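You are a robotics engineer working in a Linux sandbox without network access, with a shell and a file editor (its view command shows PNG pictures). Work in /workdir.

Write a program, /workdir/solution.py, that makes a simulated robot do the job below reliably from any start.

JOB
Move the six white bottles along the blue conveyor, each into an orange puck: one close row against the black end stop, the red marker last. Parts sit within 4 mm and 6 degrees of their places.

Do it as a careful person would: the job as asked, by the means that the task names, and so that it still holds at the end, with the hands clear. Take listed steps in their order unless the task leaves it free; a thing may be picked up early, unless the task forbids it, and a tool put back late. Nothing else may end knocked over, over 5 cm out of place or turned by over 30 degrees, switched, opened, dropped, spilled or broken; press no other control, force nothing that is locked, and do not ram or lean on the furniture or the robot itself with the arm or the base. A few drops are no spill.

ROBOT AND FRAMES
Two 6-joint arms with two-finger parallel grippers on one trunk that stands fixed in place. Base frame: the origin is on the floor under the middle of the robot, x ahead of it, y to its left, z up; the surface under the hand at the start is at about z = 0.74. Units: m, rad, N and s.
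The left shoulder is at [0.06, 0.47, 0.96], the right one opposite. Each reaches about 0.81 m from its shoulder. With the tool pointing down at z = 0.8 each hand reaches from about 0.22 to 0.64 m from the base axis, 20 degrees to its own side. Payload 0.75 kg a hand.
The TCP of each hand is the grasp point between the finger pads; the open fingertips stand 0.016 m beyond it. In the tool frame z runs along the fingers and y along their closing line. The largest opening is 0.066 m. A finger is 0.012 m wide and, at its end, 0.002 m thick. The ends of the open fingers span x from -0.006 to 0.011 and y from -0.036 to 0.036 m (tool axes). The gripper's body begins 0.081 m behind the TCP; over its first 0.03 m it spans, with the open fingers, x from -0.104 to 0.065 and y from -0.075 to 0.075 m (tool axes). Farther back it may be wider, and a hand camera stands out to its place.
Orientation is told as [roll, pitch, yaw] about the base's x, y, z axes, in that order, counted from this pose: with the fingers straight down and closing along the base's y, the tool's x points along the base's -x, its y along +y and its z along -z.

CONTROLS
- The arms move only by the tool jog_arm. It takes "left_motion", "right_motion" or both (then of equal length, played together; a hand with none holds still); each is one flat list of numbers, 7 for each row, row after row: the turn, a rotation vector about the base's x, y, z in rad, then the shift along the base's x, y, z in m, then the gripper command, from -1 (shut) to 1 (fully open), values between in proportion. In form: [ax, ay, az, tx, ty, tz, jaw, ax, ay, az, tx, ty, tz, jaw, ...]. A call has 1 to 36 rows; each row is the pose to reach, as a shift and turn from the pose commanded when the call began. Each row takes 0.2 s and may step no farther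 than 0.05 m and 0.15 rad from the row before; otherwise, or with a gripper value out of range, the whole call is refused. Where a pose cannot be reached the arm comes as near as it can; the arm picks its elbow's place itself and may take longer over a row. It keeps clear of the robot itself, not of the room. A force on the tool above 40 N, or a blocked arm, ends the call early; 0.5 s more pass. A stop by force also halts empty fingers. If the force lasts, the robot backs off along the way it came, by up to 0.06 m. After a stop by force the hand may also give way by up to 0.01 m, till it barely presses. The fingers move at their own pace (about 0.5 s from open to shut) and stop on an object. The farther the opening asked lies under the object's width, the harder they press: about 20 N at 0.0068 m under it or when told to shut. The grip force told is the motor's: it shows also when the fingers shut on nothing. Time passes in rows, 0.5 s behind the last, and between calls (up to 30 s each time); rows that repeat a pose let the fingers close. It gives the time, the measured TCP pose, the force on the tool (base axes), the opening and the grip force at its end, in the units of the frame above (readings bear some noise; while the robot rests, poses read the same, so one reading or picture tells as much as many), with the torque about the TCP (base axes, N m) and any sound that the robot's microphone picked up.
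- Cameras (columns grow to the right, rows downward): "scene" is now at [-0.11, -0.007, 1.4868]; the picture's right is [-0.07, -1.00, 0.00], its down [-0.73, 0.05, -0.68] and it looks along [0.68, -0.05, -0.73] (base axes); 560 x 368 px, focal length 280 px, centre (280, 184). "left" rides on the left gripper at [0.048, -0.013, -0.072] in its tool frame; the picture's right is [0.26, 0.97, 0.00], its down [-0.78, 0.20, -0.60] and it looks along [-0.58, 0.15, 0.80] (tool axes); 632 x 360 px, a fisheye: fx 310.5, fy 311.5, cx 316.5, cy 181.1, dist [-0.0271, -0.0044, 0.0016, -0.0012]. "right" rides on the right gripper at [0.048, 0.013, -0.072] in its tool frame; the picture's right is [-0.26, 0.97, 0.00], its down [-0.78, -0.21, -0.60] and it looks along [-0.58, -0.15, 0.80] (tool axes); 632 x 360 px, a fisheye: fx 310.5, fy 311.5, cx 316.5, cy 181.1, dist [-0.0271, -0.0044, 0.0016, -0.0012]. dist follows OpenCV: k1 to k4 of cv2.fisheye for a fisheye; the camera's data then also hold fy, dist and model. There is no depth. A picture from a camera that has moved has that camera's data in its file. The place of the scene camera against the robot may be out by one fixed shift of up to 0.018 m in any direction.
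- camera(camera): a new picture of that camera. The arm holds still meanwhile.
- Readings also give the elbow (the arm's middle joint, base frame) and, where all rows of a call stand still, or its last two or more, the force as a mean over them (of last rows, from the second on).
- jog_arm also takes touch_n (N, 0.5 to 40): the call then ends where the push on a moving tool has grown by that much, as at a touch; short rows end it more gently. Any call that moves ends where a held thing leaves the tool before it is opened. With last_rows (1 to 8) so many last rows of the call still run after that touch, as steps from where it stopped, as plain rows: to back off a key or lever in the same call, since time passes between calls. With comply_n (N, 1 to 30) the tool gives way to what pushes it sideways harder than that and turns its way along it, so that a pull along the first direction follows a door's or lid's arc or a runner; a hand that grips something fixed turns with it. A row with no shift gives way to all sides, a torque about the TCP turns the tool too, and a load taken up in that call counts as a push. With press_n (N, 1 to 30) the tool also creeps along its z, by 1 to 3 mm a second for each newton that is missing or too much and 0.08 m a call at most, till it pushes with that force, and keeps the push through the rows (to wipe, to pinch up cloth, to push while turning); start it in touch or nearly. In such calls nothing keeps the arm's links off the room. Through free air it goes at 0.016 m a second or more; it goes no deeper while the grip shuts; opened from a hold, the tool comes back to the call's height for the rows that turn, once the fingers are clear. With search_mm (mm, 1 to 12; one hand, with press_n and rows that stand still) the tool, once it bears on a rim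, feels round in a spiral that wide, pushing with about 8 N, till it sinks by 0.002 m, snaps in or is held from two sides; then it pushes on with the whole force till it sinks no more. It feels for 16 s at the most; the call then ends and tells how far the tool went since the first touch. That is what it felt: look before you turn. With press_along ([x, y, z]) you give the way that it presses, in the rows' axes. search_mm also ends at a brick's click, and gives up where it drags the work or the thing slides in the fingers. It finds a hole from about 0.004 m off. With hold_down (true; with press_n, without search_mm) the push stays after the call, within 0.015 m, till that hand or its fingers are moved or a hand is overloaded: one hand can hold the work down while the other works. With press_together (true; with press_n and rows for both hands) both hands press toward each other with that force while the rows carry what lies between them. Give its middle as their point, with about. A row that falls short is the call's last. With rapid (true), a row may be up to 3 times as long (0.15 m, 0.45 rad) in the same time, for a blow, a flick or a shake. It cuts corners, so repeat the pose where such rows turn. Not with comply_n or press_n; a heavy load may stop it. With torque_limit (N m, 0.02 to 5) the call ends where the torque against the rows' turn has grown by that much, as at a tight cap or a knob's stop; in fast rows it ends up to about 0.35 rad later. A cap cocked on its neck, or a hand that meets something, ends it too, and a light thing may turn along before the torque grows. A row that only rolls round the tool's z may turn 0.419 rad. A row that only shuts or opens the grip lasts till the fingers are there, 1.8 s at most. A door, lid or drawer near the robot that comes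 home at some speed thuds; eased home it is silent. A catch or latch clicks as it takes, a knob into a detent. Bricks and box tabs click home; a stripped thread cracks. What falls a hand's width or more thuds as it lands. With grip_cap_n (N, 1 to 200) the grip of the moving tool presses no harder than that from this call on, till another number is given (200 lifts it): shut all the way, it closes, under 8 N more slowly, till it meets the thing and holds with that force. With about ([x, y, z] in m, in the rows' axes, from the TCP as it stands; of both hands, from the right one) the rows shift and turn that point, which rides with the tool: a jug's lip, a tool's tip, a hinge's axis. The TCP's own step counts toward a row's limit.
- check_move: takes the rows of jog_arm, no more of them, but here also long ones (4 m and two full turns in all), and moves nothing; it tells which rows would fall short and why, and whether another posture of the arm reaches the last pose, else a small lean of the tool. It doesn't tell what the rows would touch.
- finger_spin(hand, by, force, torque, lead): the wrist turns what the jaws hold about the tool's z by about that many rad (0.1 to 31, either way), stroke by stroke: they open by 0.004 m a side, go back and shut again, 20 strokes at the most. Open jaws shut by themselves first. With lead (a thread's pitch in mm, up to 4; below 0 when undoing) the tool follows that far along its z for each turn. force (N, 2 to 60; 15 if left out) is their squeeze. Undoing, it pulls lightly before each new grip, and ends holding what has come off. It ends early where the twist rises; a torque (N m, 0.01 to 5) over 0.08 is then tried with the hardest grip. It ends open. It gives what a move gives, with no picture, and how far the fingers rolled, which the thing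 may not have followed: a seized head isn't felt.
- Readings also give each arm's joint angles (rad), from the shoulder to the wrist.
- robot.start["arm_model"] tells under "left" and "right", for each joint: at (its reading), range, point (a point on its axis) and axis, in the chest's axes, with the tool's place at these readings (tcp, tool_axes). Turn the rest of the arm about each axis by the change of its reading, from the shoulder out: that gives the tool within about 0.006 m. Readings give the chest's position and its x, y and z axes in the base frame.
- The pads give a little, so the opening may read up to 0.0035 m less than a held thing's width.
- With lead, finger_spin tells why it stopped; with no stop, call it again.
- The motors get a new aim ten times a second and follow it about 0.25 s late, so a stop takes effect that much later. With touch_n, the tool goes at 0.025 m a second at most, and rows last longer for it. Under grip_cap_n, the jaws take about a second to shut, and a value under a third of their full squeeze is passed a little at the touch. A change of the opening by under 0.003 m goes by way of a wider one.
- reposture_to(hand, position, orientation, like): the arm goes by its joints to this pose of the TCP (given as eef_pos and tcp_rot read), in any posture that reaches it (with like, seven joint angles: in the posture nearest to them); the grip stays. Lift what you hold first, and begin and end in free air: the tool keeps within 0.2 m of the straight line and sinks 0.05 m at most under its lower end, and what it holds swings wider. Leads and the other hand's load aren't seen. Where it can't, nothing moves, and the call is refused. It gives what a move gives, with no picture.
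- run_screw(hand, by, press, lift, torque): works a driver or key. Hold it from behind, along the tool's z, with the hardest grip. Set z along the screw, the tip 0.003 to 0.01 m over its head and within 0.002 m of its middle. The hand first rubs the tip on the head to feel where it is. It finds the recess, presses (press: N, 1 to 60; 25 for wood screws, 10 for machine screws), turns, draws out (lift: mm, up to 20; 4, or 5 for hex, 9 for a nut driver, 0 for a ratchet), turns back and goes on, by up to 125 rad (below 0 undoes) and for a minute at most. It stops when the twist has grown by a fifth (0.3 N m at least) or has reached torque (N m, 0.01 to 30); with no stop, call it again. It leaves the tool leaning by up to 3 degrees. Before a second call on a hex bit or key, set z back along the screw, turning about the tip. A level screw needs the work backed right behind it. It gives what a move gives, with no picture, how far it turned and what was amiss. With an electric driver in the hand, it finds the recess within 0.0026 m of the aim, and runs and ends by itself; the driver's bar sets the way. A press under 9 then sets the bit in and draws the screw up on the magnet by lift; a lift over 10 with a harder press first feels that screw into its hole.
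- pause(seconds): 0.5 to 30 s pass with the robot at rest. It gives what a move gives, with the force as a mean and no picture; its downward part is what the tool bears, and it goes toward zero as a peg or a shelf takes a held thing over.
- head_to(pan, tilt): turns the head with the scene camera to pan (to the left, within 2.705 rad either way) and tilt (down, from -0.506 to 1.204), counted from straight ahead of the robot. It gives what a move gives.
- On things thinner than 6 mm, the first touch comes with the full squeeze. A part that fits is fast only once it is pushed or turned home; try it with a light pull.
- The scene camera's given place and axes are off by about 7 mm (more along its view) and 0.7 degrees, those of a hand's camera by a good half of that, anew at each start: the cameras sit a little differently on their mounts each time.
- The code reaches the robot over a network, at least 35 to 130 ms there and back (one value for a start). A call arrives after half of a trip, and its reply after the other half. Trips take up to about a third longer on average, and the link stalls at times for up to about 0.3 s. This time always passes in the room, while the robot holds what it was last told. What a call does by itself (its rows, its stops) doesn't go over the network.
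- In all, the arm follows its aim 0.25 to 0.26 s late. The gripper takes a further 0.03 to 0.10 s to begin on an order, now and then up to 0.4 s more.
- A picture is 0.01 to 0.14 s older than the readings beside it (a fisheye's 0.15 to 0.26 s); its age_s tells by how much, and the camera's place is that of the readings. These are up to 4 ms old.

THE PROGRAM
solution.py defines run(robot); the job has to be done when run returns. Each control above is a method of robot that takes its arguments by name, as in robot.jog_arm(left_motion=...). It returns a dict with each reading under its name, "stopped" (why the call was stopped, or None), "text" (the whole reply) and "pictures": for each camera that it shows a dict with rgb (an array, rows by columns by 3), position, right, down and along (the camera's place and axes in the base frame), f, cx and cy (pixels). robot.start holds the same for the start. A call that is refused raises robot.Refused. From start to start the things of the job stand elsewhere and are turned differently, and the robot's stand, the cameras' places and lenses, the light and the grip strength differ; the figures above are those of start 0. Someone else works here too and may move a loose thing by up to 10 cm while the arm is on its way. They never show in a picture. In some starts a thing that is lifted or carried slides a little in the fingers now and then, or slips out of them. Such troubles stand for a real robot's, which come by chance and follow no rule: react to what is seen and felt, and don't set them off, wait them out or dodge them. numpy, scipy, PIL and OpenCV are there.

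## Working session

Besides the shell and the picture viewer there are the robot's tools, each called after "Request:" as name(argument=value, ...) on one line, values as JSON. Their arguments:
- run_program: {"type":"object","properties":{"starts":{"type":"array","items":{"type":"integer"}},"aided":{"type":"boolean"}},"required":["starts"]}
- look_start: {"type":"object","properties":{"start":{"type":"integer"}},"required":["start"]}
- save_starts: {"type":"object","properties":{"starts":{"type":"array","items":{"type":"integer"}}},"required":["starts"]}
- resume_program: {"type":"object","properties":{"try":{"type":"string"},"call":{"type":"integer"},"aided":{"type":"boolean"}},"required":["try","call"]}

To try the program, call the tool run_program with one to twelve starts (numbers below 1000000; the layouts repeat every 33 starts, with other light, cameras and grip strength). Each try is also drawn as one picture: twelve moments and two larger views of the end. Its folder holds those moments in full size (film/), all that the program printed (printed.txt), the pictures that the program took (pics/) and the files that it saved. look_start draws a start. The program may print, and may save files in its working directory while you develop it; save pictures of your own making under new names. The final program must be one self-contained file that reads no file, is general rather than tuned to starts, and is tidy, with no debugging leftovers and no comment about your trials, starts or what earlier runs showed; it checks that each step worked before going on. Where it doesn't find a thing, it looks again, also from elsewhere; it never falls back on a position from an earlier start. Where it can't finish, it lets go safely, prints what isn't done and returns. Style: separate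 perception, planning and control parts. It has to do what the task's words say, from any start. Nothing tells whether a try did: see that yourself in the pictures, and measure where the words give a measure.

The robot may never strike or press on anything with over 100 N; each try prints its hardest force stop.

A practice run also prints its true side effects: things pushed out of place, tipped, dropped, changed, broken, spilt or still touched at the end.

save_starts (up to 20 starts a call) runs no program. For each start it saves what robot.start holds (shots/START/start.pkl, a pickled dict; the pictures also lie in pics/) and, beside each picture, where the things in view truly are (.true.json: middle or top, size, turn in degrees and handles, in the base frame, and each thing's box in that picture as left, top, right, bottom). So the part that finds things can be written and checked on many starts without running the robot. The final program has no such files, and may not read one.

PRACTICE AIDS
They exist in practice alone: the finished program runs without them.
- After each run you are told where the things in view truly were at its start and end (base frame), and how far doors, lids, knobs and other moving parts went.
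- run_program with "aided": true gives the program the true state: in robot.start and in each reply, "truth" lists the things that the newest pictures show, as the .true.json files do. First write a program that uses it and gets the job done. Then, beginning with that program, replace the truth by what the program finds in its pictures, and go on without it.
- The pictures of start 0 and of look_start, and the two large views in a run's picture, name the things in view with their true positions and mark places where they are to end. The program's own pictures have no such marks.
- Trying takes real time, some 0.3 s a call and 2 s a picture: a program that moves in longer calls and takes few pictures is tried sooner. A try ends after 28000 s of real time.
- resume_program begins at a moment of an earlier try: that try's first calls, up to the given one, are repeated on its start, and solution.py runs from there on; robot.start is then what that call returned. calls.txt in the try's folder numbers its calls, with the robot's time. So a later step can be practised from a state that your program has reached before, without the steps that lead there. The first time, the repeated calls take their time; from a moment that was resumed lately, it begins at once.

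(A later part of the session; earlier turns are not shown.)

```bash
cd /workdir && sed -n 1,470p src/b_*.py
```

```text
# ======================================================================================
# Perception: pictures, outlines, and one estimate of the things and of the arms' errors
# ======================================================================================


def ramp(value, low, high):
    return np.clip((value - low) / (high - low), 0.0, 1.0)


class Picture:
    """A camera picture with its lens and its colour-balanced channels."""

    def __init__(self, data):
        self.focal = np.array([data["f"], data.get("fy", data["f"])], float)
        self.centre = np.array([data["cx"], data["cy"]], float)
        self.dist = np.array(data["dist"]) if data.get("model") == "fisheye" else None
        u, _, vt = np.linalg.svd(np.array([data["right"], data["down"], data["along"]], float).T)
        self.given_pose = Pose(data["position"], u @ vt)

        rgb = np.asarray(data["rgb"], np.float32)
        self.size = np.array(rgb.shape[1::-1])
        sparse = rgb[::4, ::4].reshape(-1, 3)
        top, low = sparse.max(axis=1), sparse.min(axis=1)
        plain = (top > 0.55 * np.percentile(top, 80)) & (top - low < 0.42 * top)
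        red, green, blue = np.moveaxis(rgb / np.median(sparse[plain], axis=0), -1, 0)
        light = np.maximum(np.maximum(red, green), blue)
        warmth = (red - blue) / (red + blue + 0.25)
        yellowish = ramp((green - blue) / np.maximum(red - blue, 0.05), 0.14, 0.26)
        self.channels = {
            "warm": red - blue,
            "cold": np.maximum(blue - red, 0.0),
            "light": np.minimum(light, 0.9),
            "dark": -np.minimum(light, 0.7),
            "white": red,
            "orange": ramp(warmth, 0.15, 0.3) * yellowish,
            "red": ramp(warmth, 0.15, 0.3) * (1 - yellowish),
            "blue": ramp(-warmth, 0.12, 0.22) * ramp(blue - red, 0.2, 0.36),
            "black": 1 - ramp(light, 0.35, 0.6),
            "pale": ramp(np.minimum(red, green), 0.45, 0.75),
            "cream": ramp(warmth, 0.0, 0.05) * ramp(green, 0.45, 0.75),
        }

    def project(self, points):
        """Pixels of points given in the camera's frame."""
        radial = np.maximum(length(points[..., :2]), 1e-12)
        angle = np.arctan2(radial, points[..., 2])
        if self.dist is None:
            spread = np.tan(np.minimum(angle, 1.4))
        else:
            angle = np.minimum(angle, 1.6)
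            spread = angle * np.polyval([*self.dist[::-1], 1.0], angle ** 2)
        return points[..., :2] * (spread / radial)[..., None] * self.focal + self.centre

    def gradient(self, points):
        """How the pixels change with the points: n x 2 x 3."""
        pixels = self.project(points)
        return np.stack([(self.project(points + step) - pixels) / 1e-6 for step in 1e-6 * np.eye(3)], -1)

    def contains(self, pixels, margin=4):
        inside = np.all((pixels > margin) & (pixels < self.size - 1 - margin), axis=-1)
        if self.dist is not None:
            inside &= length(pixels - self.centre) < self.size[0] / 2 - margin
        return inside

    def sample(self, channel, pixels):
        return map_coordinates(self.channels[channel], [pixels[..., 1], pixels[..., 0]], order=1, mode="nearest")

    def find_edges(self, channel, pixels, normals, reach):
        """Offset along each normal of the steepest fall of the channel, and how steep it is."""
        offsets = np.arange(-np.ceil(reach.max()) - 4, np.ceil(reach.max()) + 4.25, 0.5)
        probes = pixels[:, None] + normals[:, None] * offsets[:, None]
        falls = [-2 * gaussian_filter1d(self.sample(name, probes), 2.0, axis=1, order=1)
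                 for name in (("white", "warm") if channel == "any" else (channel,))]
        fall = np.hypot(falls[0], 2 * falls[1]) if channel == "any" else falls[0]
        nearness = np.abs(offsets) / reach[:, None]
        peaks = (fall >= np.roll(fall, 1, axis=1)) & (fall >= np.roll(fall, -1, axis=1))
        peaks &= (nearness <= 1) & self.contains(probes)
        best = np.argmax(fall * (1 - 0.5 * nearness ** 2) * peaks, axis=1).clip(1, len(offsets) - 2)
        rows = np.arange(len(pixels))
        before, peak, after = fall[rows, best - 1], fall[rows, best], fall[rows, best + 1]
        fraction = 0.25 * (before - after) / np.minimum(before - 2 * peak + after, -1e-9)
        return offsets[best] + fraction.clip(-0.5, 0.5), peak * peaks[rows, best]


# ---- Outlines: points on an edge, with its tangent and the way out, in the thing's frame.

Outline = namedtuple("Outline", "name channel points tangents outward")
EDGE_CONTRAST = {"warm": 0.03, "cold": 0.04, "light": 0.04, "dark": 0.03, "white": 0.04, "any": 0.025}


def arc(name, channel, radius, z, angles, outward=None):
    radial = ring(1.0, 0.0, angles)
    outward = radial if outward is None else np.tile(outward, (len(angles), 1))
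    return Outline(name, channel, ring(radius, z, angles), np.cross(UP, radial), outward)


def line(name, channel, start, end, outward, count):
    start, end = np.array(start), np.array(end)
    points = start + np.linspace(0.08, 0.92, count)[:, None] * (end - start)
    return Outline(name, channel, points, np.tile(unit(end - start), (count, 1)), np.tile(outward, (count, 1)))


def facing(eye, radius):
    """The bearing of the eye from a cylinder's axis, and half the angle of the side that it sees."""
    return np.arctan2(eye[1], eye[0]), np.arccos(min(1.0, radius / max(length(eye[:2]), 1e-9)))


def flanks(name, channel, eye, radius, low, high, count):
    bearing, half = facing(eye, radius)
    return [line(name, channel, ring(radius, low, angle), ring(radius, high, angle), ring(1.0, 0.0, angle), count)
            for angle in (bearing - half, bearing + half) if half > 0.5]


def rim(name, channel, eye, radius, z, near, count, share=0.92):
    """The near or far part of a cylinder's rim, as part of its silhouette."""
    bearing, half = facing(eye, radius)
    angles = np.linspace(-share, share, count) * (half if near else np.pi - half) + bearing + (0 if near else np.pi)
    return [arc(name, channel, radius, z, angles)] if not near or half > 0.4 else []


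def band_edge(name, eye, radius, z, outward):
    """Where a light band round a bottle ends on the dark glass."""
    bearing, half = facing(eye, radius)
    return [arc(name, "light", radius, z, bearing + half * np.linspace(-0.8, 0.8, 12), outward)] if half > 0.5 else []


def disc_outlines(name, eye):
    return (rim(name + " top", "warm", eye, PUCK_RADIUS, PUCK_HEIGHT, eye[2] < PUCK_HEIGHT, 18)
            + rim(name + " foot", "warm", eye, PUCK_RADIUS, 0.0, eye[2] > 0.0, 12 if eye[2] > 0.0 else 18)
            + flanks(name + " side", "warm", eye, PUCK_RADIUS, 0.0, PUCK_HEIGHT, 4))


def puck_outlines(eye):
    angles = np.linspace(0, 2 * np.pi, 20, endpoint=False)
    hole = arc("hole", "white", PUCK_HOLE, PUCK_HEIGHT, angles)
    return disc_outlines("puck", eye) + ([hole._replace(outward=-hole.outward)] if eye[2] > PUCK_HEIGHT else [])


def marker_outlines(eye):
    return (disc_outlines("base", eye)
            + rim("stem top", "any", eye, STEM_RADIUS, MARKER_HEIGHT, eye[2] < MARKER_HEIGHT, 8)
            + flanks("stem side", "warm", eye, STEM_RADIUS, PUCK_HEIGHT + 0.015, MARKER_HEIGHT, 11))


def bottle_outlines(eye):
    from_above = eye[2] - BOTTLE_HEIGHT > 0.3 * sideways(eye)
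    return (band_edge("label top", eye, BOTTLE_RADIUS, LABEL_HIGH, UP)
            + band_edge("label foot", eye, BOTTLE_RADIUS, LABEL_LOW, -UP)
            + band_edge("cap foot", eye, CAP_RADIUS, CAP_LOW, -UP)
            + flanks("label side", "any", eye, BOTTLE_RADIUS, LABEL_LOW, LABEL_HIGH, 10)
            + flanks("cap side", "any", eye, CAP_RADIUS, CAP_LOW, BOTTLE_HEIGHT, 3)
            + (rim("cap top", "any", eye, CAP_RADIUS, BOTTLE_HEIGHT, False, 10) if from_above else []))


def belt_outlines(eye):
    """The borders of the blue: a rail's upper edge, the belt's own edge, and the stop."""
    found = []
    for side in (-1, 1):
        across = side * eye[0]
        rail = across > RAIL_INNER
        x, z = (RAIL_INNER, RAIL_TOP) if rail else (RAIL_INNER, RAIL_FOOT)
        name = "rail top" if rail else "rail foot"
        if not rail and x + (x - across) * z / (eye[2] - z) > BELT_HALF_WIDTH:
            x, z, name = BELT_HALF_WIDTH, 0.0, "belt edge"
        outward = np.array([side, 0, 0]) if not rail else np.array([side, 0, -1.0])
        for start in np.arange(0.0, BELT_LENGTH - 0.1, 0.2):
            found.append(line(name, "cold", (side * x, start, z), (side * x, start + 0.2, z), outward, 14))
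    if eye[1] > 0.01:
        found.append(line("stop foot", "cold", (-0.018, 0, STOP_GAP), (0.018, 0, STOP_GAP), (0, -1.0, 1.0), 8))
    for y, outward, shown in ((0.0, 1.0, eye[1] < -0.003), (-STOP_THICKNESS, -1.0, eye[1] > -STOP_THICKNESS)):
        if shown:
            ends = (-0.033, y, STOP_HEIGHT), (0.033, y, STOP_HEIGHT)
            found.append(line("stop top", "dark", *ends, (0, outward, 1.0), 10))
    return found


def finger_outlines(opening):
    found, edges = [], ((FINGER_BACK, (-1.0, 0, 0), 14), (FINGER_END, UP, 5), (FINGER_FRONT, (1.0, 0, 0), 14))
    for side in (-1, 1):
        for edge, outward, count in edges:
            start, end = (edge + (0, opening / 2, 0)) * (1, side, 1)
            cut = (0.2, 0.8) if edge is FINGER_END else (0.0, 0.85)
            found.append(line("finger", "dark", *(start + share * (end - start) for share in cut), outward, count))
    return found


OUTLINES = {"puck": puck_outlines, "bottle": bottle_outlines, "marker": marker_outlines, "belt": belt_outlines}
# Blur and shading shift each kind of edge outward by about so many pixels.
EDGE_SHIFT = {
    "puck top": -0.1, "puck foot": -0.8, "puck side": -0.35, "hole": 0.1,
    "base top": -0.45, "base foot": -0.55, "base side": -0.25, "stem top": -0.2, "stem side": -0.25,
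    "label top": 0.1, "label foot": 0.25, "label side": 0.5, "cap foot": -0.15, "cap side": -0.1, "cap top": -0.5,
    "rail top": 0.3, "rail foot": 0.0, "belt edge": 0.3, "stop foot": -0.2, "stop top": -0.2, "finger": 0.0,
}
SOLIDS = {kind: [prism(r - 0.0003, low + 0.0005, high - 0.0005) for r, low, high in shape]
          for kind, shape in SHAPES.items()}
SOLIDS["belt"] = [Solid(box_corners(xs, ys, zs)) for xs, ys, zs in (
    ((-FRAME_HALF_WIDTH, FRAME_HALF_WIDTH), (-0.05, BELT_LENGTH), (TABLE_Z - BELT_Z, -0.001)),
    ((-RAIL_OUTER, -RAIL_INNER - 0.001), (0, BELT_LENGTH), (0.0, RAIL_TOP - 0.001)),
    ((RAIL_INNER + 0.001, RAIL_OUTER), (0, BELT_LENGTH), (RAIL_FOOT + 0.001, RAIL_TOP - 0.001)),
    ((-FRAME_HALF_WIDTH, FRAME_HALF_WIDTH), (0.001 - STOP_THICKNESS, -0.001), (STOP_GAP, STOP_HEIGHT - 0.001)))]
FINGER_SOLIDS = {side: [Solid(corners * (1, side, 1)) for corners in (FINGER_CORNERS, KNUCKLE_CORNERS)]
                 for side in (-1, 1)}
ARM_SOLIDS = (prism(0.06, 0.0, 0.32), prism(0.05, -0.04, 0.34),
              Solid(np.vstack([BODY_CORNERS, box_corners((-0.04, 0.04), (-0.04, 0.04), (-0.24,))])))


# ---- Templates: where a thing shows which colour and where not, +x pointing at the camera.

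def fan(radius, z, first, last, count):
    return ring(radius, z, np.radians(np.linspace(first, last, count)))


TEMPLATES = {
    "puck": [("orange", 1, fan(0.0215, PUCK_HEIGHT, 0, 330, 12)),
             ("orange", -1, np.vstack([fan(0.031, PUCK_HEIGHT, 90, 270, 7), fan(0.031, 0.0, -60, 60, 5)]))],
    "marker": [("red", 1, np.vstack([fan(0.02, PUCK_HEIGHT, -90, 90, 5), fan(0.025, 0.018, -50, 50, 3),
                                     [(0, 0, z) for z in (0.05, 0.07, 0.085, 0.094)]])),
               ("red", -1, np.vstack([fan(0.017, MARKER_HEIGHT, 90, 270, 5), fan(0.031, 0.003, -80, 80, 5)]))],
    "bottle": [("black", 1, fan(0.0165, 0.0725, -50, 50, 5)),
               ("pale", 1, np.vstack([fan(BOTTLE_RADIUS, z, -45, 45, 3) for z in (0.063, 0.047, 0.033)])),
               ("cream", 1, np.vstack([fan(CAP_RADIUS, 0.089, -45, 45, 3), fan(0.007, BOTTLE_HEIGHT, 0, 270, 4)])),
               ("black", -1, fan(0.0235, 0.070, -90, 90, 2))],
}
TEMPLATE_MIDDLE = {"puck": PUCK_HEIGHT, "marker": 0.05, "bottle": 0.07}
TEMPLATE_PASS = {"puck": 0.55, "marker": 0.55, "bottle": 0.5}
TEMPLATE_FAIL = {"puck": 0.6, "marker": 0.5, "bottle": 0.15}


# The same for things that may lie any way, and the colour and height of a point that always shows.
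DISC_INSIDE = np.vstack([fan(0.021, z, 0, 300, 6) for z in (0.003, 0.025)])
DISC_OUTSIDE = np.vstack([fan(0.03, 0.032, 90, 270, 6), fan(0.03, -0.004, -90, 90, 6)])
TUMBLED_TEMPLATES = {
    "puck": [("orange", 1, DISC_INSIDE), ("orange", -1, DISC_OUTSIDE)],
    "marker": [("red", 1, np.vstack([fan(0.008, z, -90, 90, 2) for z in (0.055, 0.075, 0.092)])),
               ("red", 1, DISC_INSIDE),
               ("red", -1, np.vstack([DISC_OUTSIDE[6:], fan(0.018, 0.101, 90, 270, 4), fan(0.018, 0.07, -90, 90, 2)]))],
    "bottle": TEMPLATES["bottle"],
}
HALLMARK = {"puck": ("orange", 0.014), "marker": ("red", 0.014), "bottle": ("black", 0.075)}


def directions(count):
    """Unit vectors spread evenly over the sphere."""
    z = np.linspace(-1, 1, count)
    return ring(np.sqrt(1 - z ** 2), 0.0, 2.4 * np.arange(count)) + z[:, None] * UP


def template_values(picture, eye, spots, channel, points, axes=UP, mirror=1.0):
    """A template's points round each spot, the channel's values there, and which lie in the picture."""
    across = unit(np.cross(axes, eye.p - spots))
    frames = np.stack([mirror * np.cross(across, axes), across, np.broadcast_to(axes, spots.shape)], axis=1)
    places = spots[:, None] + points @ frames
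    pixels = picture.project(eye.inverse() @ places)
    return places, picture.sample(channel, pixels), picture.contains(pixels, 1)


def absent(picture, eye, kind, spot, hidden):
    """Whether the picture has a clear view of the spot and lacks the colours of such a thing there."""
    spots, score = np.vstack([spot, spot + ring(0.004, 0.0, np.arange(6.0))]), 1.0
    for channel, sign, points in TEMPLATES[kind]:
        if sign > 0:
            places, value, shown = template_values(picture, eye, spots, channel, points)
            shown &= ~hidden(places.reshape(-1, 3)).reshape(shown.shape)
            if shown.mean() < 0.55:
                return False
            score = score * (value * shown).sum(axis=1) / np.maximum(shown.sum(axis=1), 1)
    return score.max() < TEMPLATE_FAIL[kind]


def detect(picture, eye, kind, spots, hidden):
    """Those of the spots where a thing of the kind stands, the surest first."""
    score = np.ones(len(spots))
    for channel, sign, points in TEMPLATES[kind]:
        places, value, shown = template_values(picture, eye, spots, channel, points)
        value = value if sign > 0 else 1 - value
        promising = np.flatnonzero((value * shown).mean(axis=1) > 0.3)
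        shown[promising] &= ~hidden(places[promising].reshape(-1, 3)).reshape(-1, len(points))
        score *= (value * shown).sum(axis=1) / np.maximum(shown.sum(axis=1), (0.7 if sign > 0 else 0.5) * len(points))
        spots, score = spots[score > TEMPLATE_PASS[kind]], score[score > TEMPLATE_PASS[kind]]
    found = []
    while len(spots):
        distance = length(spots - spots[np.argmax(score)])
        weight = np.maximum(score - 0.88 * score.max(), 0) * (distance < 0.012)
        found.append(weight @ spots / weight.sum())
        spots, score = spots[distance > 0.03], score[distance > 0.03]
    return found


def detect_tumbled(picture, eye, kind, region, hidden):
    """Poses in which a thing lying any way in the region would look like the picture, the likeliest first."""
    channel, height = HALLMARK[kind]
    pixels = picture.project(eye.inverse() @ region)
    anchors = region[picture.contains(pixels) & (picture.sample(channel, pixels) > 0.7)]
    anchors = anchors[~hidden(anchors)]
    anchors, axes = anchors[::len(anchors) // 3000 + 1], directions(160)
    anchors, axes = np.repeat(anchors, len(axes), axis=0), np.tile(axes, (len(anchors), 1))
    spots = anchors - height * axes
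    keep = np.flatnonzero(lowest(kind, spots, axes) > TABLE_Z - 0.008)
    for careful in (False, True):
        score = np.ones(len(keep))
        for channel, sign, points in TUMBLED_TEMPLATES[kind]:
            from_below = np.sum((eye.p - spots[keep]) * axes[keep], axis=1, keepdims=True) < 0
            mirror = np.where(from_below, sign, 1)
            places, value, shown = template_values(picture, eye, spots[keep], channel, points, axes[keep], mirror)
            value = value if sign > 0 else 1 - value
            if careful:
                shown &= ~hidden(places.reshape(-1, 3)).reshape(shown.shape)
            score *= (value * shown).sum(axis=1) / np.maximum(shown.sum(axis=1), 0.6 * len(points))
            keep, score = keep[score > 0.25], score[score > 0.25]
        keep = keep[np.argsort(-score)[:3000]]
    found = []
    while len(keep) and len(found) < 8:
        found.append(along_axis(spots[keep[0]], axes[keep[0]]))
        keep = keep[(length(anchors[keep] - anchors[keep[0]]) > 0.025) | (axes[keep] @ axes[keep[0]] < 0.88)]
    return found


def grid(xs, ys, z, step):
    return box_corners(np.arange(*xs, step), np.arange(*ys, step), (z,))


def detect_belt(picture, eye):
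    """The belt's rough pose: its origin at the foot of the stop, its y against the flow."""
    step = 0.004
    xs, ys = np.arange(0.35, 0.85, step), np.arange(-0.85, 0.85, step)
    plane = np.stack([*np.meshgrid(xs, ys, indexing="ij"), np.full((len(xs), len(ys)), BELT_Z)], -1)
    pixels = picture.project(eye.inverse() @ plane)
    blue = (picture.sample("blue", pixels) > 0.5) & picture.contains(pixels, 1)
    count, labels, stats, _ = cv2.connectedComponentsWithStats(blue.astype(np.uint8), connectivity=4)
    strips = [k for k in range(1, count) if stats[k, cv2.CC_STAT_WIDTH] * step > 0.3
              and 0.02 < stats[k, cv2.CC_STAT_AREA] / stats[k, cv2.CC_STAT_WIDTH] * step < 0.065]
    if not strips:
        return None
    strip = plane[labels == max(strips, key=lambda k: stats[k, cv2.CC_STAT_AREA])]
    end = np.percentile(strip[:, 1], 0.4)
    free = strip[(strip[:, 1] > end + 0.03) & (strip[:, 1] < end + 0.4)]
    slope, x = np.polyfit(free[:, 1] - end, free[:, 0], 1)
    return Pose((x - 0.003, end + 0.004, BELT_Z), about_z(-np.arctan(slope)))


# ---- The estimate

class Belief:
    """A Gaussian over named blocks of numbers."""

    def __init__(self):
        self.mean, self.cov, self.block = np.zeros(0), np.zeros((0, 0)), {}

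    def restart(self, key, sigma):
        if key not in self.block:
            self.block[key] = np.arange(len(self.mean), len(self.mean) + len(sigma))
            self.mean, self.cov = np.pad(self.mean, (0, len(sigma))), np.pad(self.cov, (0, len(sigma)))
        at = self.block[key]
        self.mean[at] = self.cov[at] = self.cov[:, at] = 0.0
        self.loosen(key, np.maximum(sigma, 1e-6))

    def loosen(self, key, sigma):
        at = self.block[key]
        self.cov[at, at] += np.square(sigma)

    def loosen_along(self, key, change):
        at = self.block[key]
        self.cov[np.ix_(at, at)] += np.outer(change, change)

    def solve(self, rows, misfit):
        """The mean and covariance once `rows @ change = misfit` is measured with unit noise."""
        cov = np.linalg.solve(np.eye(len(self.mean)) + self.cov @ (rows.T @ rows), self.cov)
        return self.mean + cov @ (rows.T @ misfit), (cov + cov.T) / 2

    def take(self, rows, misfit):
        self.mean, self.cov = self.solve(rows, misfit)

    def save(self):
        return self.mean.copy(), self.cov.copy()

    def restore(self, saved):
        self.mean, self.cov = saved[0].copy(), saved[1].copy()


class Thing:
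    """One thing: `base` is its pose in the room, or in the tool of its holder, before correction.

    It is missing if it is not at that place, upset if it may lie any way, and fallen if it is known not to stand.
    """

    def __init__(self, kind, name):
        self.kind, self.name = kind, name
        self.base = self.holder = None
        self.pivot = np.zeros(3)
        self.confirmed = self.missing = self.upset = self.fallen = False
        self.support = self.shown = 0

    def unaccounted(self):
        return self.base is None or self.missing or self.upset

    def clear(self):
        return self.confirmed and self.support >= CLEAR_SHARE * self.shown


Sighting = namedtuple("Sighting", "kind foot pixel")
Pairing = namedtuple("Pairing", "surprise thing sighting rows misfit")
Edges = namedtuple("Edges", "owner rows misfit sharp scale")

# Per arm: joint zeros, shift of the shoulder, shift and turn of the camera on its mount.
ARM_DOUBT = np.r_[0.015, 0.012, 0.012, 0.06, 0.025, 0.06, [0.006] * 3, [0.004] * 3, [0.005] * 3]
ARM_DRIFT = np.r_[[0.0004] * 3, [0.001] * 3, [0.0002] * 3, [0.0] * 6]
SCENE_DOUBT = np.r_[[0.013] * 3, [0.012] * 3]
SCENE_DRIFT = np.r_[[0.0002] * 3, [0.0004] * 3]
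THING_DRIFT = np.r_[0.0001, 0.0001, [0.0] * 4]
GRIPPING_DOUBT = np.r_[0.001, 0.0004, 0.001, [0.008] * 3]
TUMBLED_DOUBT = np.r_[[0.008] * 3, [0.2] * 3]
# How much of an outline has to lie on edges of the picture.
FAIR_SHARE, CLEAR_SHARE = 0.5, 0.7


def sliding(sigma):
    """The doubt about a thing that stands on a level surface."""
    return np.array([sigma, sigma, 0, 0, 0, 0])


def held_doubt(shift, pivot):
    """A held thing slides along the pads and pivots about the closing line, but hardly otherwise."""
    return np.array([shift, 0.0002, shift, 0.003, pivot, 0.003])


class World:
    """Keeps track of all things and learns, from the same pictures, where the hands truly are."""

    def __init__(self, start):
        self.belief = Belief()
        self.belief.restart("scene", SCENE_DOUBT)
        self.belief.restart("bias", np.ones(len(EDGE_SHIFT)))
        self.mounts, self.joints, self.opening = {}, {}, {}
        for hand in HANDS:
            self.belief.restart(hand, ARM_DOUBT)
            self.mounts[hand] = read_tool(start, hand).inverse() @ Picture(start["pictures"][hand]).given_pose
        self.belt = Thing("belt", "belt")
        self.pucks = [Thing("puck", f"puck {k + 1}") for k in range(BOTTLES)]
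        self.bottles = [Thing("bottle", f"bottle {k + 1}") for k in range(BOTTLES)]
        self.marker = Thing("marker", "marker")
        self.things = [self.marker] + self.pucks + self.bottles
        for thing in self.things + [self.belt]:
            self.belief.restart(thing.name, np.zeros(6))
        self.aligned, self.snags = set(), []
        self.note(start)

    def note(self, reply):
        for hand in HANDS:
            self.joints[hand] = inverse(hand, read_tool(reply, hand))
            self.opening[hand] = reply[hand + "_opening"]

    # Poses under the present estimate, or under the trial values `state`.

    def values(self, key, state=None):
        return (self.belief.mean if state is None else state)[self.belief.block[key]]

    def tool(self, hand, state=None):
        return self.tool_at(hand, self.joints[hand], state)

    def tool_at(self, hand, joints, state=None):
        errors = self.values(hand, state)
        return forward(hand, joints + errors[:6]).shifted(errors[6:9])

    def joints_for(self, hand, tool, longest=1.0):
        """The joint readings at which the tool truly has this pose."""
        errors = self.values(hand)
        return inverse(hand, tool.shifted(-errors[6:9]), longest) - errors[:6]
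```

```bash
cd /workdir && sed -n 471,922p src/b_*.py
```

```text
    def own_pose(self, thing, state=None):
        change = self.values(thing.name, state)
        return thing.base.turned(change[3:], thing.pivot).shifted(change[:3])

    def pose(self, thing, state=None):
        pose = self.own_pose(thing, state)
        return self.tool(thing.holder, state) @ pose if thing.holder else pose

    def eye(self, camera, picture, state=None):
        errors = self.values(camera, state)[-6:]
        mount = picture.given_pose if camera == "scene" else self.mounts[camera]
        mount = mount.turned(errors[3:], mount.p).shifted(errors[:3])
        return mount if camera == "scene" else self.tool(camera, state) @ mount

    def known(self):
        return [thing for thing in self.things if thing.base is not None]

    def loose(self):
        return [thing for thing in self.known() if not thing.holder and not thing.fallen]

    def standing(self):
        return [thing for thing in self.loose() if not thing.missing]

    def middle(self, thing):
        return self.pose(thing) @ (UP * HEIGHT[thing.kind] / 2)

    # Taking in what the hands have done.

    def put(self, thing, pose, doubt):
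        thing.base, thing.pivot, thing.holder = pose, pose @ (UP * HEIGHT.get(thing.kind, 0.0) / 2), None
        thing.missing = thing.fallen = False
        self.belief.restart(thing.name, doubt)

    def attach(self, thing, hand, grip, doubt):
        self.put(thing, grip, doubt)
        thing.pivot, thing.holder, thing.upset = PAD, hand, False

    def floor(self, point):
        """The height of the belt or the table under a point."""
        across, along, _ = self.lane(point)
        return BELT_Z if abs(across) < RAIL_INNER and 0 < along < BELT_LENGTH else TABLE_Z

    def lose(self, thing):
        """Take in that a thing may have fallen from where it was."""
        foot = self.pose(thing).p
        self.put(thing, Pose((*foot[:2], self.floor(foot))), sliding(0.02))
        thing.missing = thing.upset = True

    def doubt(self, thing, sigma):
        self.belief.loosen(thing.name, sigma)

    def distrust(self, thing):
        """Take in that a thing may not stand as it is thought to."""
        self.doubt(thing, TUMBLED_DOUBT / 2 if thing.fallen else sliding(0.005))
        thing.upset = True

    def load(self):
        return next((thing for thing in self.things if thing.holder), None)

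    def bottle_in(self, puck):
        return next((bottle for bottle in self.standing() if bottle.kind == "bottle"
                     and length(self.pose(bottle).p - self.pose(puck).p - UP * PUCK_FLOOR) < 0.008), None)

    def in_puck(self, foot):
        return any(sideways(self.pose(puck).p - foot) < 0.015 for puck in self.standing() if puck.kind == "puck")

    def place_on(self, anchor, point):
        """A function that gives a point of the anchor, as the estimate of that improves."""
        return lambda: self.pose(anchor) @ point

    def lane(self, point):
        """A point in the belt's frame: across, upstream of the stop, and up."""
        return self.pose(self.belt).inverse() @ point

    def nest(self, bottle, puck):
        """Take in that the bottle is in the puck, which has gone along with it."""
        self.doubt(puck, sliding(0.03))
        (inner, inner_rows), (outer, outer_rows) = self.foot_rows(bottle), self.foot_rows(puck)
        self.belief.take((inner_rows - outer_rows)[:2] / 0.0007, (outer - inner)[:2] / 0.0007)

    def push_row(self, row, foot):
        """Take in that something has been slid to the foot, pushing the row ahead of it."""
        along = max(self.lane(foot)[1], (2 * len(row) + 1) * PUCK_RADIUS)
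        for puck in reversed(row):
            along -= 2 * PUCK_RADIUS
            excess = self.lane(self.pose(puck).p)[1] - along
            if excess < 0.0012:
                return
            for thing in filter(None, (puck, self.bottle_in(puck))):
                self.belief.mean[self.belief.block[thing.name][:3]] -= excess * self.pose(self.belt).R[:, 1]
                self.doubt(thing, sliding(0.001 + 0.05 * excess))

    # Reading a picture.

    def prepare(self, camera, picture):
        self.belief.restart("bias", np.ones(len(EDGE_SHIFT)))
        self.belief.loosen(camera, SCENE_DRIFT if camera == "scene" else ARM_DRIFT)
        if camera != "scene":
            self.joints[camera] = inverse(camera, picture.given_pose @ self.mounts[camera].inverse())

    def observe_fingers(self, hand, picture):
        """Learn from the open fingers how the camera sits on the hand."""
        self.prepare(hand, picture)
        self.fit(hand, picture, [hand], (36, 24, 12, 6, 3, 3))

    def observe(self, camera, picture):
        """Update the estimate; afterwards each thing tells whether it was confirmed or is missing."""
        self.prepare(camera, picture)
        if self.belt.base is None:
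            pose = detect_belt(picture, self.eye(camera, picture))
            if pose is None:
                return
            self.put(self.belt, pose, np.array([0.015, 0.015, 0, 0, 0, 0.02]))
            self.fit(camera, picture, [self.belt], (8, 5, 3, 2))
        for thing in self.standing():
            self.doubt(thing, THING_DRIFT)
        for thing in filter(lambda thing: thing.fallen, self.things):
            self.doubt(thing, TUMBLED_DOUBT / 10)
        if camera in HANDS and camera not in self.aligned:
            if not self.align(camera, picture):
                return
        else:
            self.match(camera, picture, self.sightings(camera, picture), self.loose())
            self.refine(camera, picture, [self.belt], self.known())
        eye = self.eye(camera, picture)
        for thing in reversed(self.standing()):
            if not thing.confirmed and not (thing.kind == "puck" and self.bottle_in(thing)):
                screens = self.screens(camera, [self.belt] + [other for other in self.known() if other is not thing])
                thing.missing = absent(picture, eye, thing.kind, self.pose(thing).p, partial(self.hidden, screens, eye))
        self.adopt(camera, picture)

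    def observe_load(self, thing, picture):
        """Measure how a thing sits in the fingers; if it has slid far, try out where it may have got to."""
        hand, grip = thing.holder, self.own_pose(thing)
        self.doubt(thing, held_doubt(0.0003, 0.004))
        self.belief.loosen_along(thing.name, np.r_[0.003 * grip.R[:, 2], 0, 0, 0])
        self.observe(hand, picture)
        if thing.clear():
            return
        swings = np.radians([0, -10, 10, -20, 20, -32, 32, -45, 45, -60, 60])
        grips = [grip.shifted(-slide * grip.R[:, 2]).turned((0, swing, 0), PAD)
                 for slide in (0.0, 0.005, 0.009, 0.013) for swing in swings]
        guesses = [partial(self.attach, thing, hand, guess, held_doubt(0.003, 0.09)) for guess in grips]
        self.try_out(thing, hand, picture, guesses)

    def locate(self, thing, hand, picture):
        """Search a picture for a thing that may lie any way. One close view settles that it stands, two how it lies."""
        eye, belt = self.eye(hand, picture), self.pose(self.belt)
        others = [other for other in self.known() if other is not thing and not other.missing]
        near, far = self.screens(hand, [self.belt]), self.screens(hand, others)
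        region = belt @ np.vstack([grid((-0.46 if z < -0.02 else -0.07, 0.05), (-0.28, BELT_LENGTH + 0.2), z, 0.005)
                                   for z in np.arange(TABLE_Z - BELT_Z + 0.015, 0.09, 0.011)])

        def taken(points):
            return self.hidden(near, eye, points) | self.hidden(far, eye, 2 * points - eye.p)

        def suppose(pose):
            self.put(thing, pose, TUMBLED_DOUBT)
            self.belief.loosen_along(thing.name, np.r_[0.1 * (pose.p - eye.p), 0, 0, 0])

        def suppose_flat(middle, way):
            ray = middle - eye.p
            middle = eye.p + ray * (self.floor(middle) + PUCK_HEIGHT / 2 - eye.p[2]) / ray[2]
            self.put(thing, along_axis(middle - way * PUCK_HEIGHT / 2, way), TUMBLED_DOUBT * (1, 1, 0.1, 0.03, 0.03, 0))

        thing.upset = True
        former = [] if thing.missing else [self.pose(thing)]
        guesses = [partial(self.doubt, thing, TUMBLED_DOUBT / 4)] if former else []
        poses = former + detect_tumbled(picture, eye, thing.kind, region, taken)
        if thing.kind == "puck":
            middles = spread_out([pose @ (UP * PUCK_HEIGHT / 2) for pose in poses], 0.02)[:3]
            guesses += [partial(suppose_flat, middle, way) for middle in middles for way in (UP, -UP)]
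            poses = [along_axis(middle - way * PUCK_HEIGHT / 2, way) for middle in middles for way in directions(36)]
        if not self.try_out(thing, hand, picture, guesses + [partial(suppose, pose) for pose in poses], 28):
            if thing.fallen and thing.shown > 28 and not thing.confirmed:
                self.lose(thing)
            return
        pose = self.pose(thing)
        thing.upset = length(self.middle(thing) - eye.p) > 0.28
        height = pose.p[2] - self.floor(pose.p)
        if thing.kind == "bottle" and self.in_puck(pose.p):
            height -= PUCK_FLOOR
        if pose.lean() < 0.14 and abs(height) < 0.006:
            self.put(thing, Pose(pose.p - height * UP), sliding(0.004))
            self.refine(hand, picture, [], [thing])
        else:
            thing.fallen = True
            thing.upset |= not any(length(pose.p - old.p) < 0.012 and length(pose.R[:, 2] - old.R[:, 2]) < 0.2
                                   for old in former)

    def try_out(self, thing, hand, picture, guesses, least_support=0):
        """Fit a thing's outline from each guess, which sets its estimate, and keep the best. Whether any fits."""
        earlier, belief, trials = dict(vars(thing)), self.belief.save(), []
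        for guess in guesses:
            guess()
            self.refine(hand, picture, [], [thing], (24, 24, 16, 12, 8, 4, 2.5, 2.5))
            pose = self.pose(thing)
            above_table = lowest(thing.kind, pose.p, pose.R[:, 2]) > TABLE_Z - 0.008
            if thing.clear() and thing.support >= least_support and above_table:
                trials.append((thing.support - FAIR_SHARE * thing.shown, dict(vars(thing)), self.belief.save()))
            self.belief.restore(belief)
        _, state, belief = max(trials, key=lambda trial: trial[0], default=(0, earlier, belief))
        vars(thing).update(state)
        self.belief.restore(belief)
        return bool(trials)

    def refine(self, camera, picture, fixed, things, reaches=(16, 8, 4, 2.5, 2.5)):
        """Fit the outlines of the things, leaving out those that the picture does not confirm."""
        before = self.belief.save()
        while True:
            support = self.fit(camera, picture, fixed + things, reaches)
            for thing in fixed + things:
                thing.shown, thing.support = support.get(thing, (0, 0))
                least = max(14, (CLEAR_SHARE if thing.upset else FAIR_SHARE) * thing.shown)
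                thing.confirmed = thing.support >= least and not self.mistaken(thing)
                thing.missing &= not thing.confirmed
            if all(thing.confirmed or not thing.support for thing in things):
                return
            self.belief.restore(before)
            things = [thing for thing in things if thing.confirmed]
            if not fixed + things:
                return

    def mistaken(self, thing):
        """Whether a thing that is being sought has been put where another of its kind is."""
        return (thing.missing or thing.upset) and any(
            length(self.middle(other) - self.middle(thing)) < 0.02
            for other in self.things if other.kind == thing.kind and not other.unaccounted())

    # Slopes and sight lines.

    def twist_rows(self, pose_under, keys, state):
        """A pose, and how it moves with the state: 6 x n, as a twist about the origin."""
        pose, rows = pose_under(state), np.zeros((6, len(state)))
        for at in np.concatenate([self.belief.block[key] for key in keys if key]):
            trial = state.copy()
            trial[at] += 1e-6
            moved = pose_under(trial)
            skew = moved.R @ pose.R.T
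            spin = np.array([skew[2, 1], skew[0, 2], skew[1, 0]]) / 1e-6
            rows[:, at] = np.r_[(moved.p - pose.p) / 1e-6 - np.cross(spin, pose.p), spin]
        return pose, rows

    def eye_rows(self, camera, picture, state):
        return self.twist_rows(lambda trial: self.eye(camera, picture, trial), [camera], state)

    def owner_rows(self, owner, state):
        if owner in HANDS:
            return self.twist_rows(lambda trial: self.tool(owner, trial), [owner], state)
        return self.twist_rows(lambda trial: self.pose(owner, trial), [owner.name, owner.holder], state)

    def foot_rows(self, thing):
        pose, rows = self.owner_rows(thing, self.belief.mean)
        return pose.p, rows[:3] + np.cross(rows[3:].T, pose.p).T

    def screens(self, camera, things):
        """The solids that can stand in a camera's way, with their poses."""
        found = [(self.pose(thing), solid) for thing in things for solid in SOLIDS[thing.kind]]
        for hand in HANDS:
            upper, fore, _ = links(hand, self.joints[hand])
            tool = self.tool(hand)
            if hand != camera:
                found += zip((upper, fore, tool), ARM_SOLIDS)
            for side, solids in FINGER_SOLIDS.items():
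                found += [(tool @ Pose((0, side * self.opening[hand] / 2, 0)), solid) for solid in solids]
        return [(pose.inverse(), solid) for pose, solid in found]

    @staticmethod
    def hidden(screens, eye, points):
        blocked = np.zeros(len(points), bool)
        for to_own, solid in screens:
            blocked |= solid.blocks(to_own @ eye.p, to_own @ points)
        return blocked

    # Telling which thing is which.

    def sightings(self, camera, picture, slack=0.0):
        """Rough places of the standing things that the picture shows, if the belt is no more than the slack off."""
        eye, belt = self.eye(camera, picture), self.pose(self.belt)
        held = [thing for thing in self.things if thing.holder]
        hidden = partial(self.hidden, self.screens(camera, [self.belt] + held), eye)
        table = belt @ grid((-0.46, slack - 0.045), (-0.16, BELT_LENGTH + 0.14), TABLE_Z - BELT_Z, 0.004)
        lane = belt @ grid((-0.021 - slack, 0.022 + slack), (0.0, BELT_LENGTH + 0.03), 0.0, 0.003)
        return [Sighting(kind, spot, picture.project(eye.inverse() @ (spot + UP * TEMPLATE_MIDDLE[kind])))
                for kind in TEMPLATES for spots in (table, lane) for spot in detect(picture, eye, kind, spots, hidden)]

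    def pairings(self, camera, picture, sightings, things):
        """Each thing with each sighting that may be it."""
        view, found = self.eye_rows(camera, picture, self.belief.mean), []
        for thing in things:
            near = [seen for seen in sightings
                    if seen.kind == thing.kind and np.all(np.abs(seen.foot - self.pose(thing).p) < (0.12, 0.12, 0.02))]
            if near:
                pixel, rows, noise = self.expected(thing, picture, view)
                spread = np.linalg.inv(rows @ self.belief.cov @ rows.T + noise ** 2 * np.eye(2))
                found += [Pairing((seen.pixel - pixel) @ spread @ (seen.pixel - pixel), thing, seen, rows / noise,
                                  (seen.pixel - pixel) / noise) for seen in near]
        return found

    def match(self, camera, picture, sightings, things, first=None):
        """Move the estimate to the sightings, the plainest first. Gives how well they agree."""
        score = 0.0
        while True:
            likely = [first] if first else [
                pair for pair in self.pairings(camera, picture, sightings, things) if pair.surprise < 12]
            if not likely:
                return score
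            pair, first = min(likely, key=lambda pair: pair.surprise + 4 * (pair.thing.kind == "bottle")), None
            self.belief.take(pair.rows, pair.misfit)
            things = [thing for thing in things if thing is not pair.thing]
            sightings = [seen for seen in sightings if seen is not pair.sighting]
            score += 1 - pair.surprise / 30

    def align(self, hand, picture):
        """Tie a hand's camera to what the scene camera has shown, trying each way to pair the things off."""
        sightings, before, trials = self.sightings(hand, picture, 0.08), self.belief.save(), []
        for first in self.pairings(hand, picture, sightings, self.loose()):
            if first.surprise < 25:
                trials.append((self.match(hand, picture, sightings, self.loose(), first), self.belief.save()))
                self.belief.restore(before)
        if trials:
            self.belief.restore(max(trials, key=lambda trial: trial[0])[1])
            self.refine(hand, picture, [self.belt], self.known())
            confirmed = sum(thing.confirmed for thing in self.known())
            if self.belt.confirmed and confirmed >= max(3, len(sightings) / 2):
                self.aligned.add(hand)
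                return True
        self.belief.restore(before)
        return False

    def adopt(self, camera, picture):
        """Take each sighting that no confirmed thing explains for a new or moved thing, if its outline fits."""
        for kind, spot, pixel in self.sightings(camera, picture):
            if kind == "bottle" and self.in_puck(spot):
                spot = spot + UP * PUCK_FLOOR
            thing = self.candidate(kind, spot)
            if thing is None:
                continue
            earlier, belief = dict(vars(thing)), self.belief.save()
            self.put(thing, Pose(spot), sliding(0.05))
            now, rows, noise = self.expected(thing, picture, self.eye_rows(camera, picture, self.belief.mean))
            self.belief.take(rows / noise, (pixel - now) / noise)
            self.refine(camera, picture, [], [thing])
            if not (thing.confirmed and self.has_room(thing, self.pose(thing).p, 0.005)):
                vars(thing).update(earlier)
                self.belief.restore(belief)

    def candidate(self, kind, spot):
        """The thing that an unexplained sighting would be: one close by, missing, new, or out of sight."""
        def rank(thing):
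            if thing.base is None:
                return 2.0
            distance = length(self.pose(thing).p - spot)
            return distance + (0 if distance < 0.03 else 1 if thing.missing else 3 if distance < 0.12 else 9)

        open_things = [thing for thing in self.things if not (thing.confirmed or thing.holder or thing.fallen)]
        best = min((thing for thing in open_things if thing.kind == kind), key=rank, default=None)
        return best if best and rank(best) < 9 and self.has_room(best, spot, 0.012) else None

    def has_room(self, thing, foot, slack):
        """Whether a thing could stand at the foot, given the rails and the other things."""
        radius = SHAPES[thing.kind][0][0]
        across, _, height = self.lane(foot)
        if height > -0.02 and abs(across) > RAIL_INNER - radius + slack:
            return False
        middle = foot + UP * HEIGHT[thing.kind] / 2
        if any(other.fallen and length(self.middle(other) - middle) < 0.03 for other in self.things):
            return False
        for other in self.standing():
            offset = self.pose(other).p - foot
            nested = {thing.kind, other.kind} == {"puck", "bottle"} and sideways(offset) < 0.002 + slack
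            overlapping = abs(offset[2]) < 0.02 and sideways(offset) < radius + SHAPES[other.kind][0][0] - slack
            if other is not thing and overlapping and not nested:
                return False
        return True

    def expected(self, thing, picture, view):
        """Where the picture should show a thing's middle, how that moves with the state, and its noise."""
        eye, eye_rows = view
        pose, rows = self.owner_rows(thing, self.belief.mean)
        point = pose @ (UP * TEMPLATE_MIDDLE[thing.kind])
        seen = eye.inverse() @ point
        slope = picture.gradient(seen[None])[0] @ eye.R.T
        rows = np.hstack([slope, np.cross(point, slope)]) @ (rows - eye_rows)
        return picture.project(seen), rows, 1.0 + 0.003 * picture.focal[0] / length(seen)

    # Fitting outlines.

    def edges(self, camera, picture, owners, state, widest):
        """Look for the owners' outlines near where the state puts them."""
        eye, eye_rows = self.eye_rows(camera, picture, state)
        to_camera = eye.inverse()
        parts = []
        for owner in owners:
            pose, rows = self.owner_rows(owner, state)
            outlines = (finger_outlines(self.opening[owner]) if owner in HANDS
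                        else OUTLINES[owner.kind](pose.inverse() @ eye.p))
            parts += [(owner, outline, pose, rows - eye_rows, pose @ outline.points) for outline in outlines]
        if not parts:
            return []
        everything = np.vstack([points for *_, points in parts])
        shown = picture.contains(picture.project(to_camera @ everything), 6)
        if owners != [camera]:
            present = [self.belt] + [thing for thing in self.known() if not thing.missing]
            kept, self.belief.mean = self.belief.mean, state
            shown[shown] = ~self.hidden(self.screens(camera, present), eye, everything[shown])
            self.belief.mean = kept
        found, uses = [], np.split(shown, np.cumsum([len(points) for *_, points in parts]))
        for (owner, outline, pose, twist, points), use in zip(parts, uses):
            if not use.any():
                continue
            points, seen = points[use], to_camera @ points[use]
            pixels, slope = picture.project(seen), picture.gradient(seen) @ eye.R.T
            tangents = unit(np.einsum("nij,nj->ni", slope, outline.tangents[use] @ pose.R.T))
            normals = tangents[:, ::-1] * (1, -1)
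            normals *= np.sign(np.einsum("ni,nij,nj->n", normals, slope, outline.outward[use] @ pose.R.T))[:, None]
            pull = np.einsum("ni,nij->nj", normals, slope)
            rows = np.hstack([pull, np.cross(points, pull)]) @ twist
            bias = self.belief.block["bias"][list(EDGE_SHIFT).index(outline.name)]
            rows[:, bias] = np.hypot(0.3, 0.0002 * length(pull))
            pixels = pixels + normals * (EDGE_SHIFT[outline.name] + rows[:, bias] * state[bias])[:, None]
            spread = np.sqrt(np.maximum(np.sum(rows @ self.belief.cov * rows, axis=1), 0))
            reach = np.minimum(3 * spread + 2.5, widest)
            misfit, contrast = picture.find_edges(outline.channel, pixels, normals, reach)
            found.append(Edges(owner, rows, misfit, contrast > EDGE_CONTRAST[outline.channel], length(pull)))
        return found

    def fit(self, camera, picture, owners, reaches):
        """Fit the outlines to the picture, coarse to fine. Gives each owner's shown and agreeing points."""
        state, cov, found = self.belief.mean.copy(), self.belief.cov, []
        for reach in reaches:
            found = self.edges(camera, picture, owners, state, reach)
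            if not found:
                return {}
            rows = np.vstack([part.rows for part in found])
            misfit = np.concatenate([part.misfit for part in found])
            sharp = np.concatenate([part.sharp for part in found])
            noise = np.concatenate([np.hypot(0.4, 0.00025 * part.scale) for part in found])
            crowd = np.concatenate([np.full(len(part.sharp), max(1.0, part.sharp.sum() / 4)) for part in found])
            target, left = misfit + rows @ (state - self.belief.mean), np.zeros(len(misfit))
            for _ in range(4):
                weight = sharp / (noise * np.sqrt(crowd) * (1 + (left / np.maximum(2 * noise, reach / 3)) ** 2))
                state, cov = self.belief.solve(rows * weight[:, None], target * weight)
                left = target - rows @ (state - self.belief.mean)
        self.belief.mean, self.belief.cov = state, cov
        agreeing = sharp & (np.abs(left) < 1.0 + 2 * noise)
        support = {}
        for part, good in zip(found, np.split(agreeing, np.cumsum([len(part.sharp) for part in found]))):
            shown, count = support.get(part.owner, (0, 0))
            support[part.owner] = shown + len(good), count + good.sum()
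        return support
```

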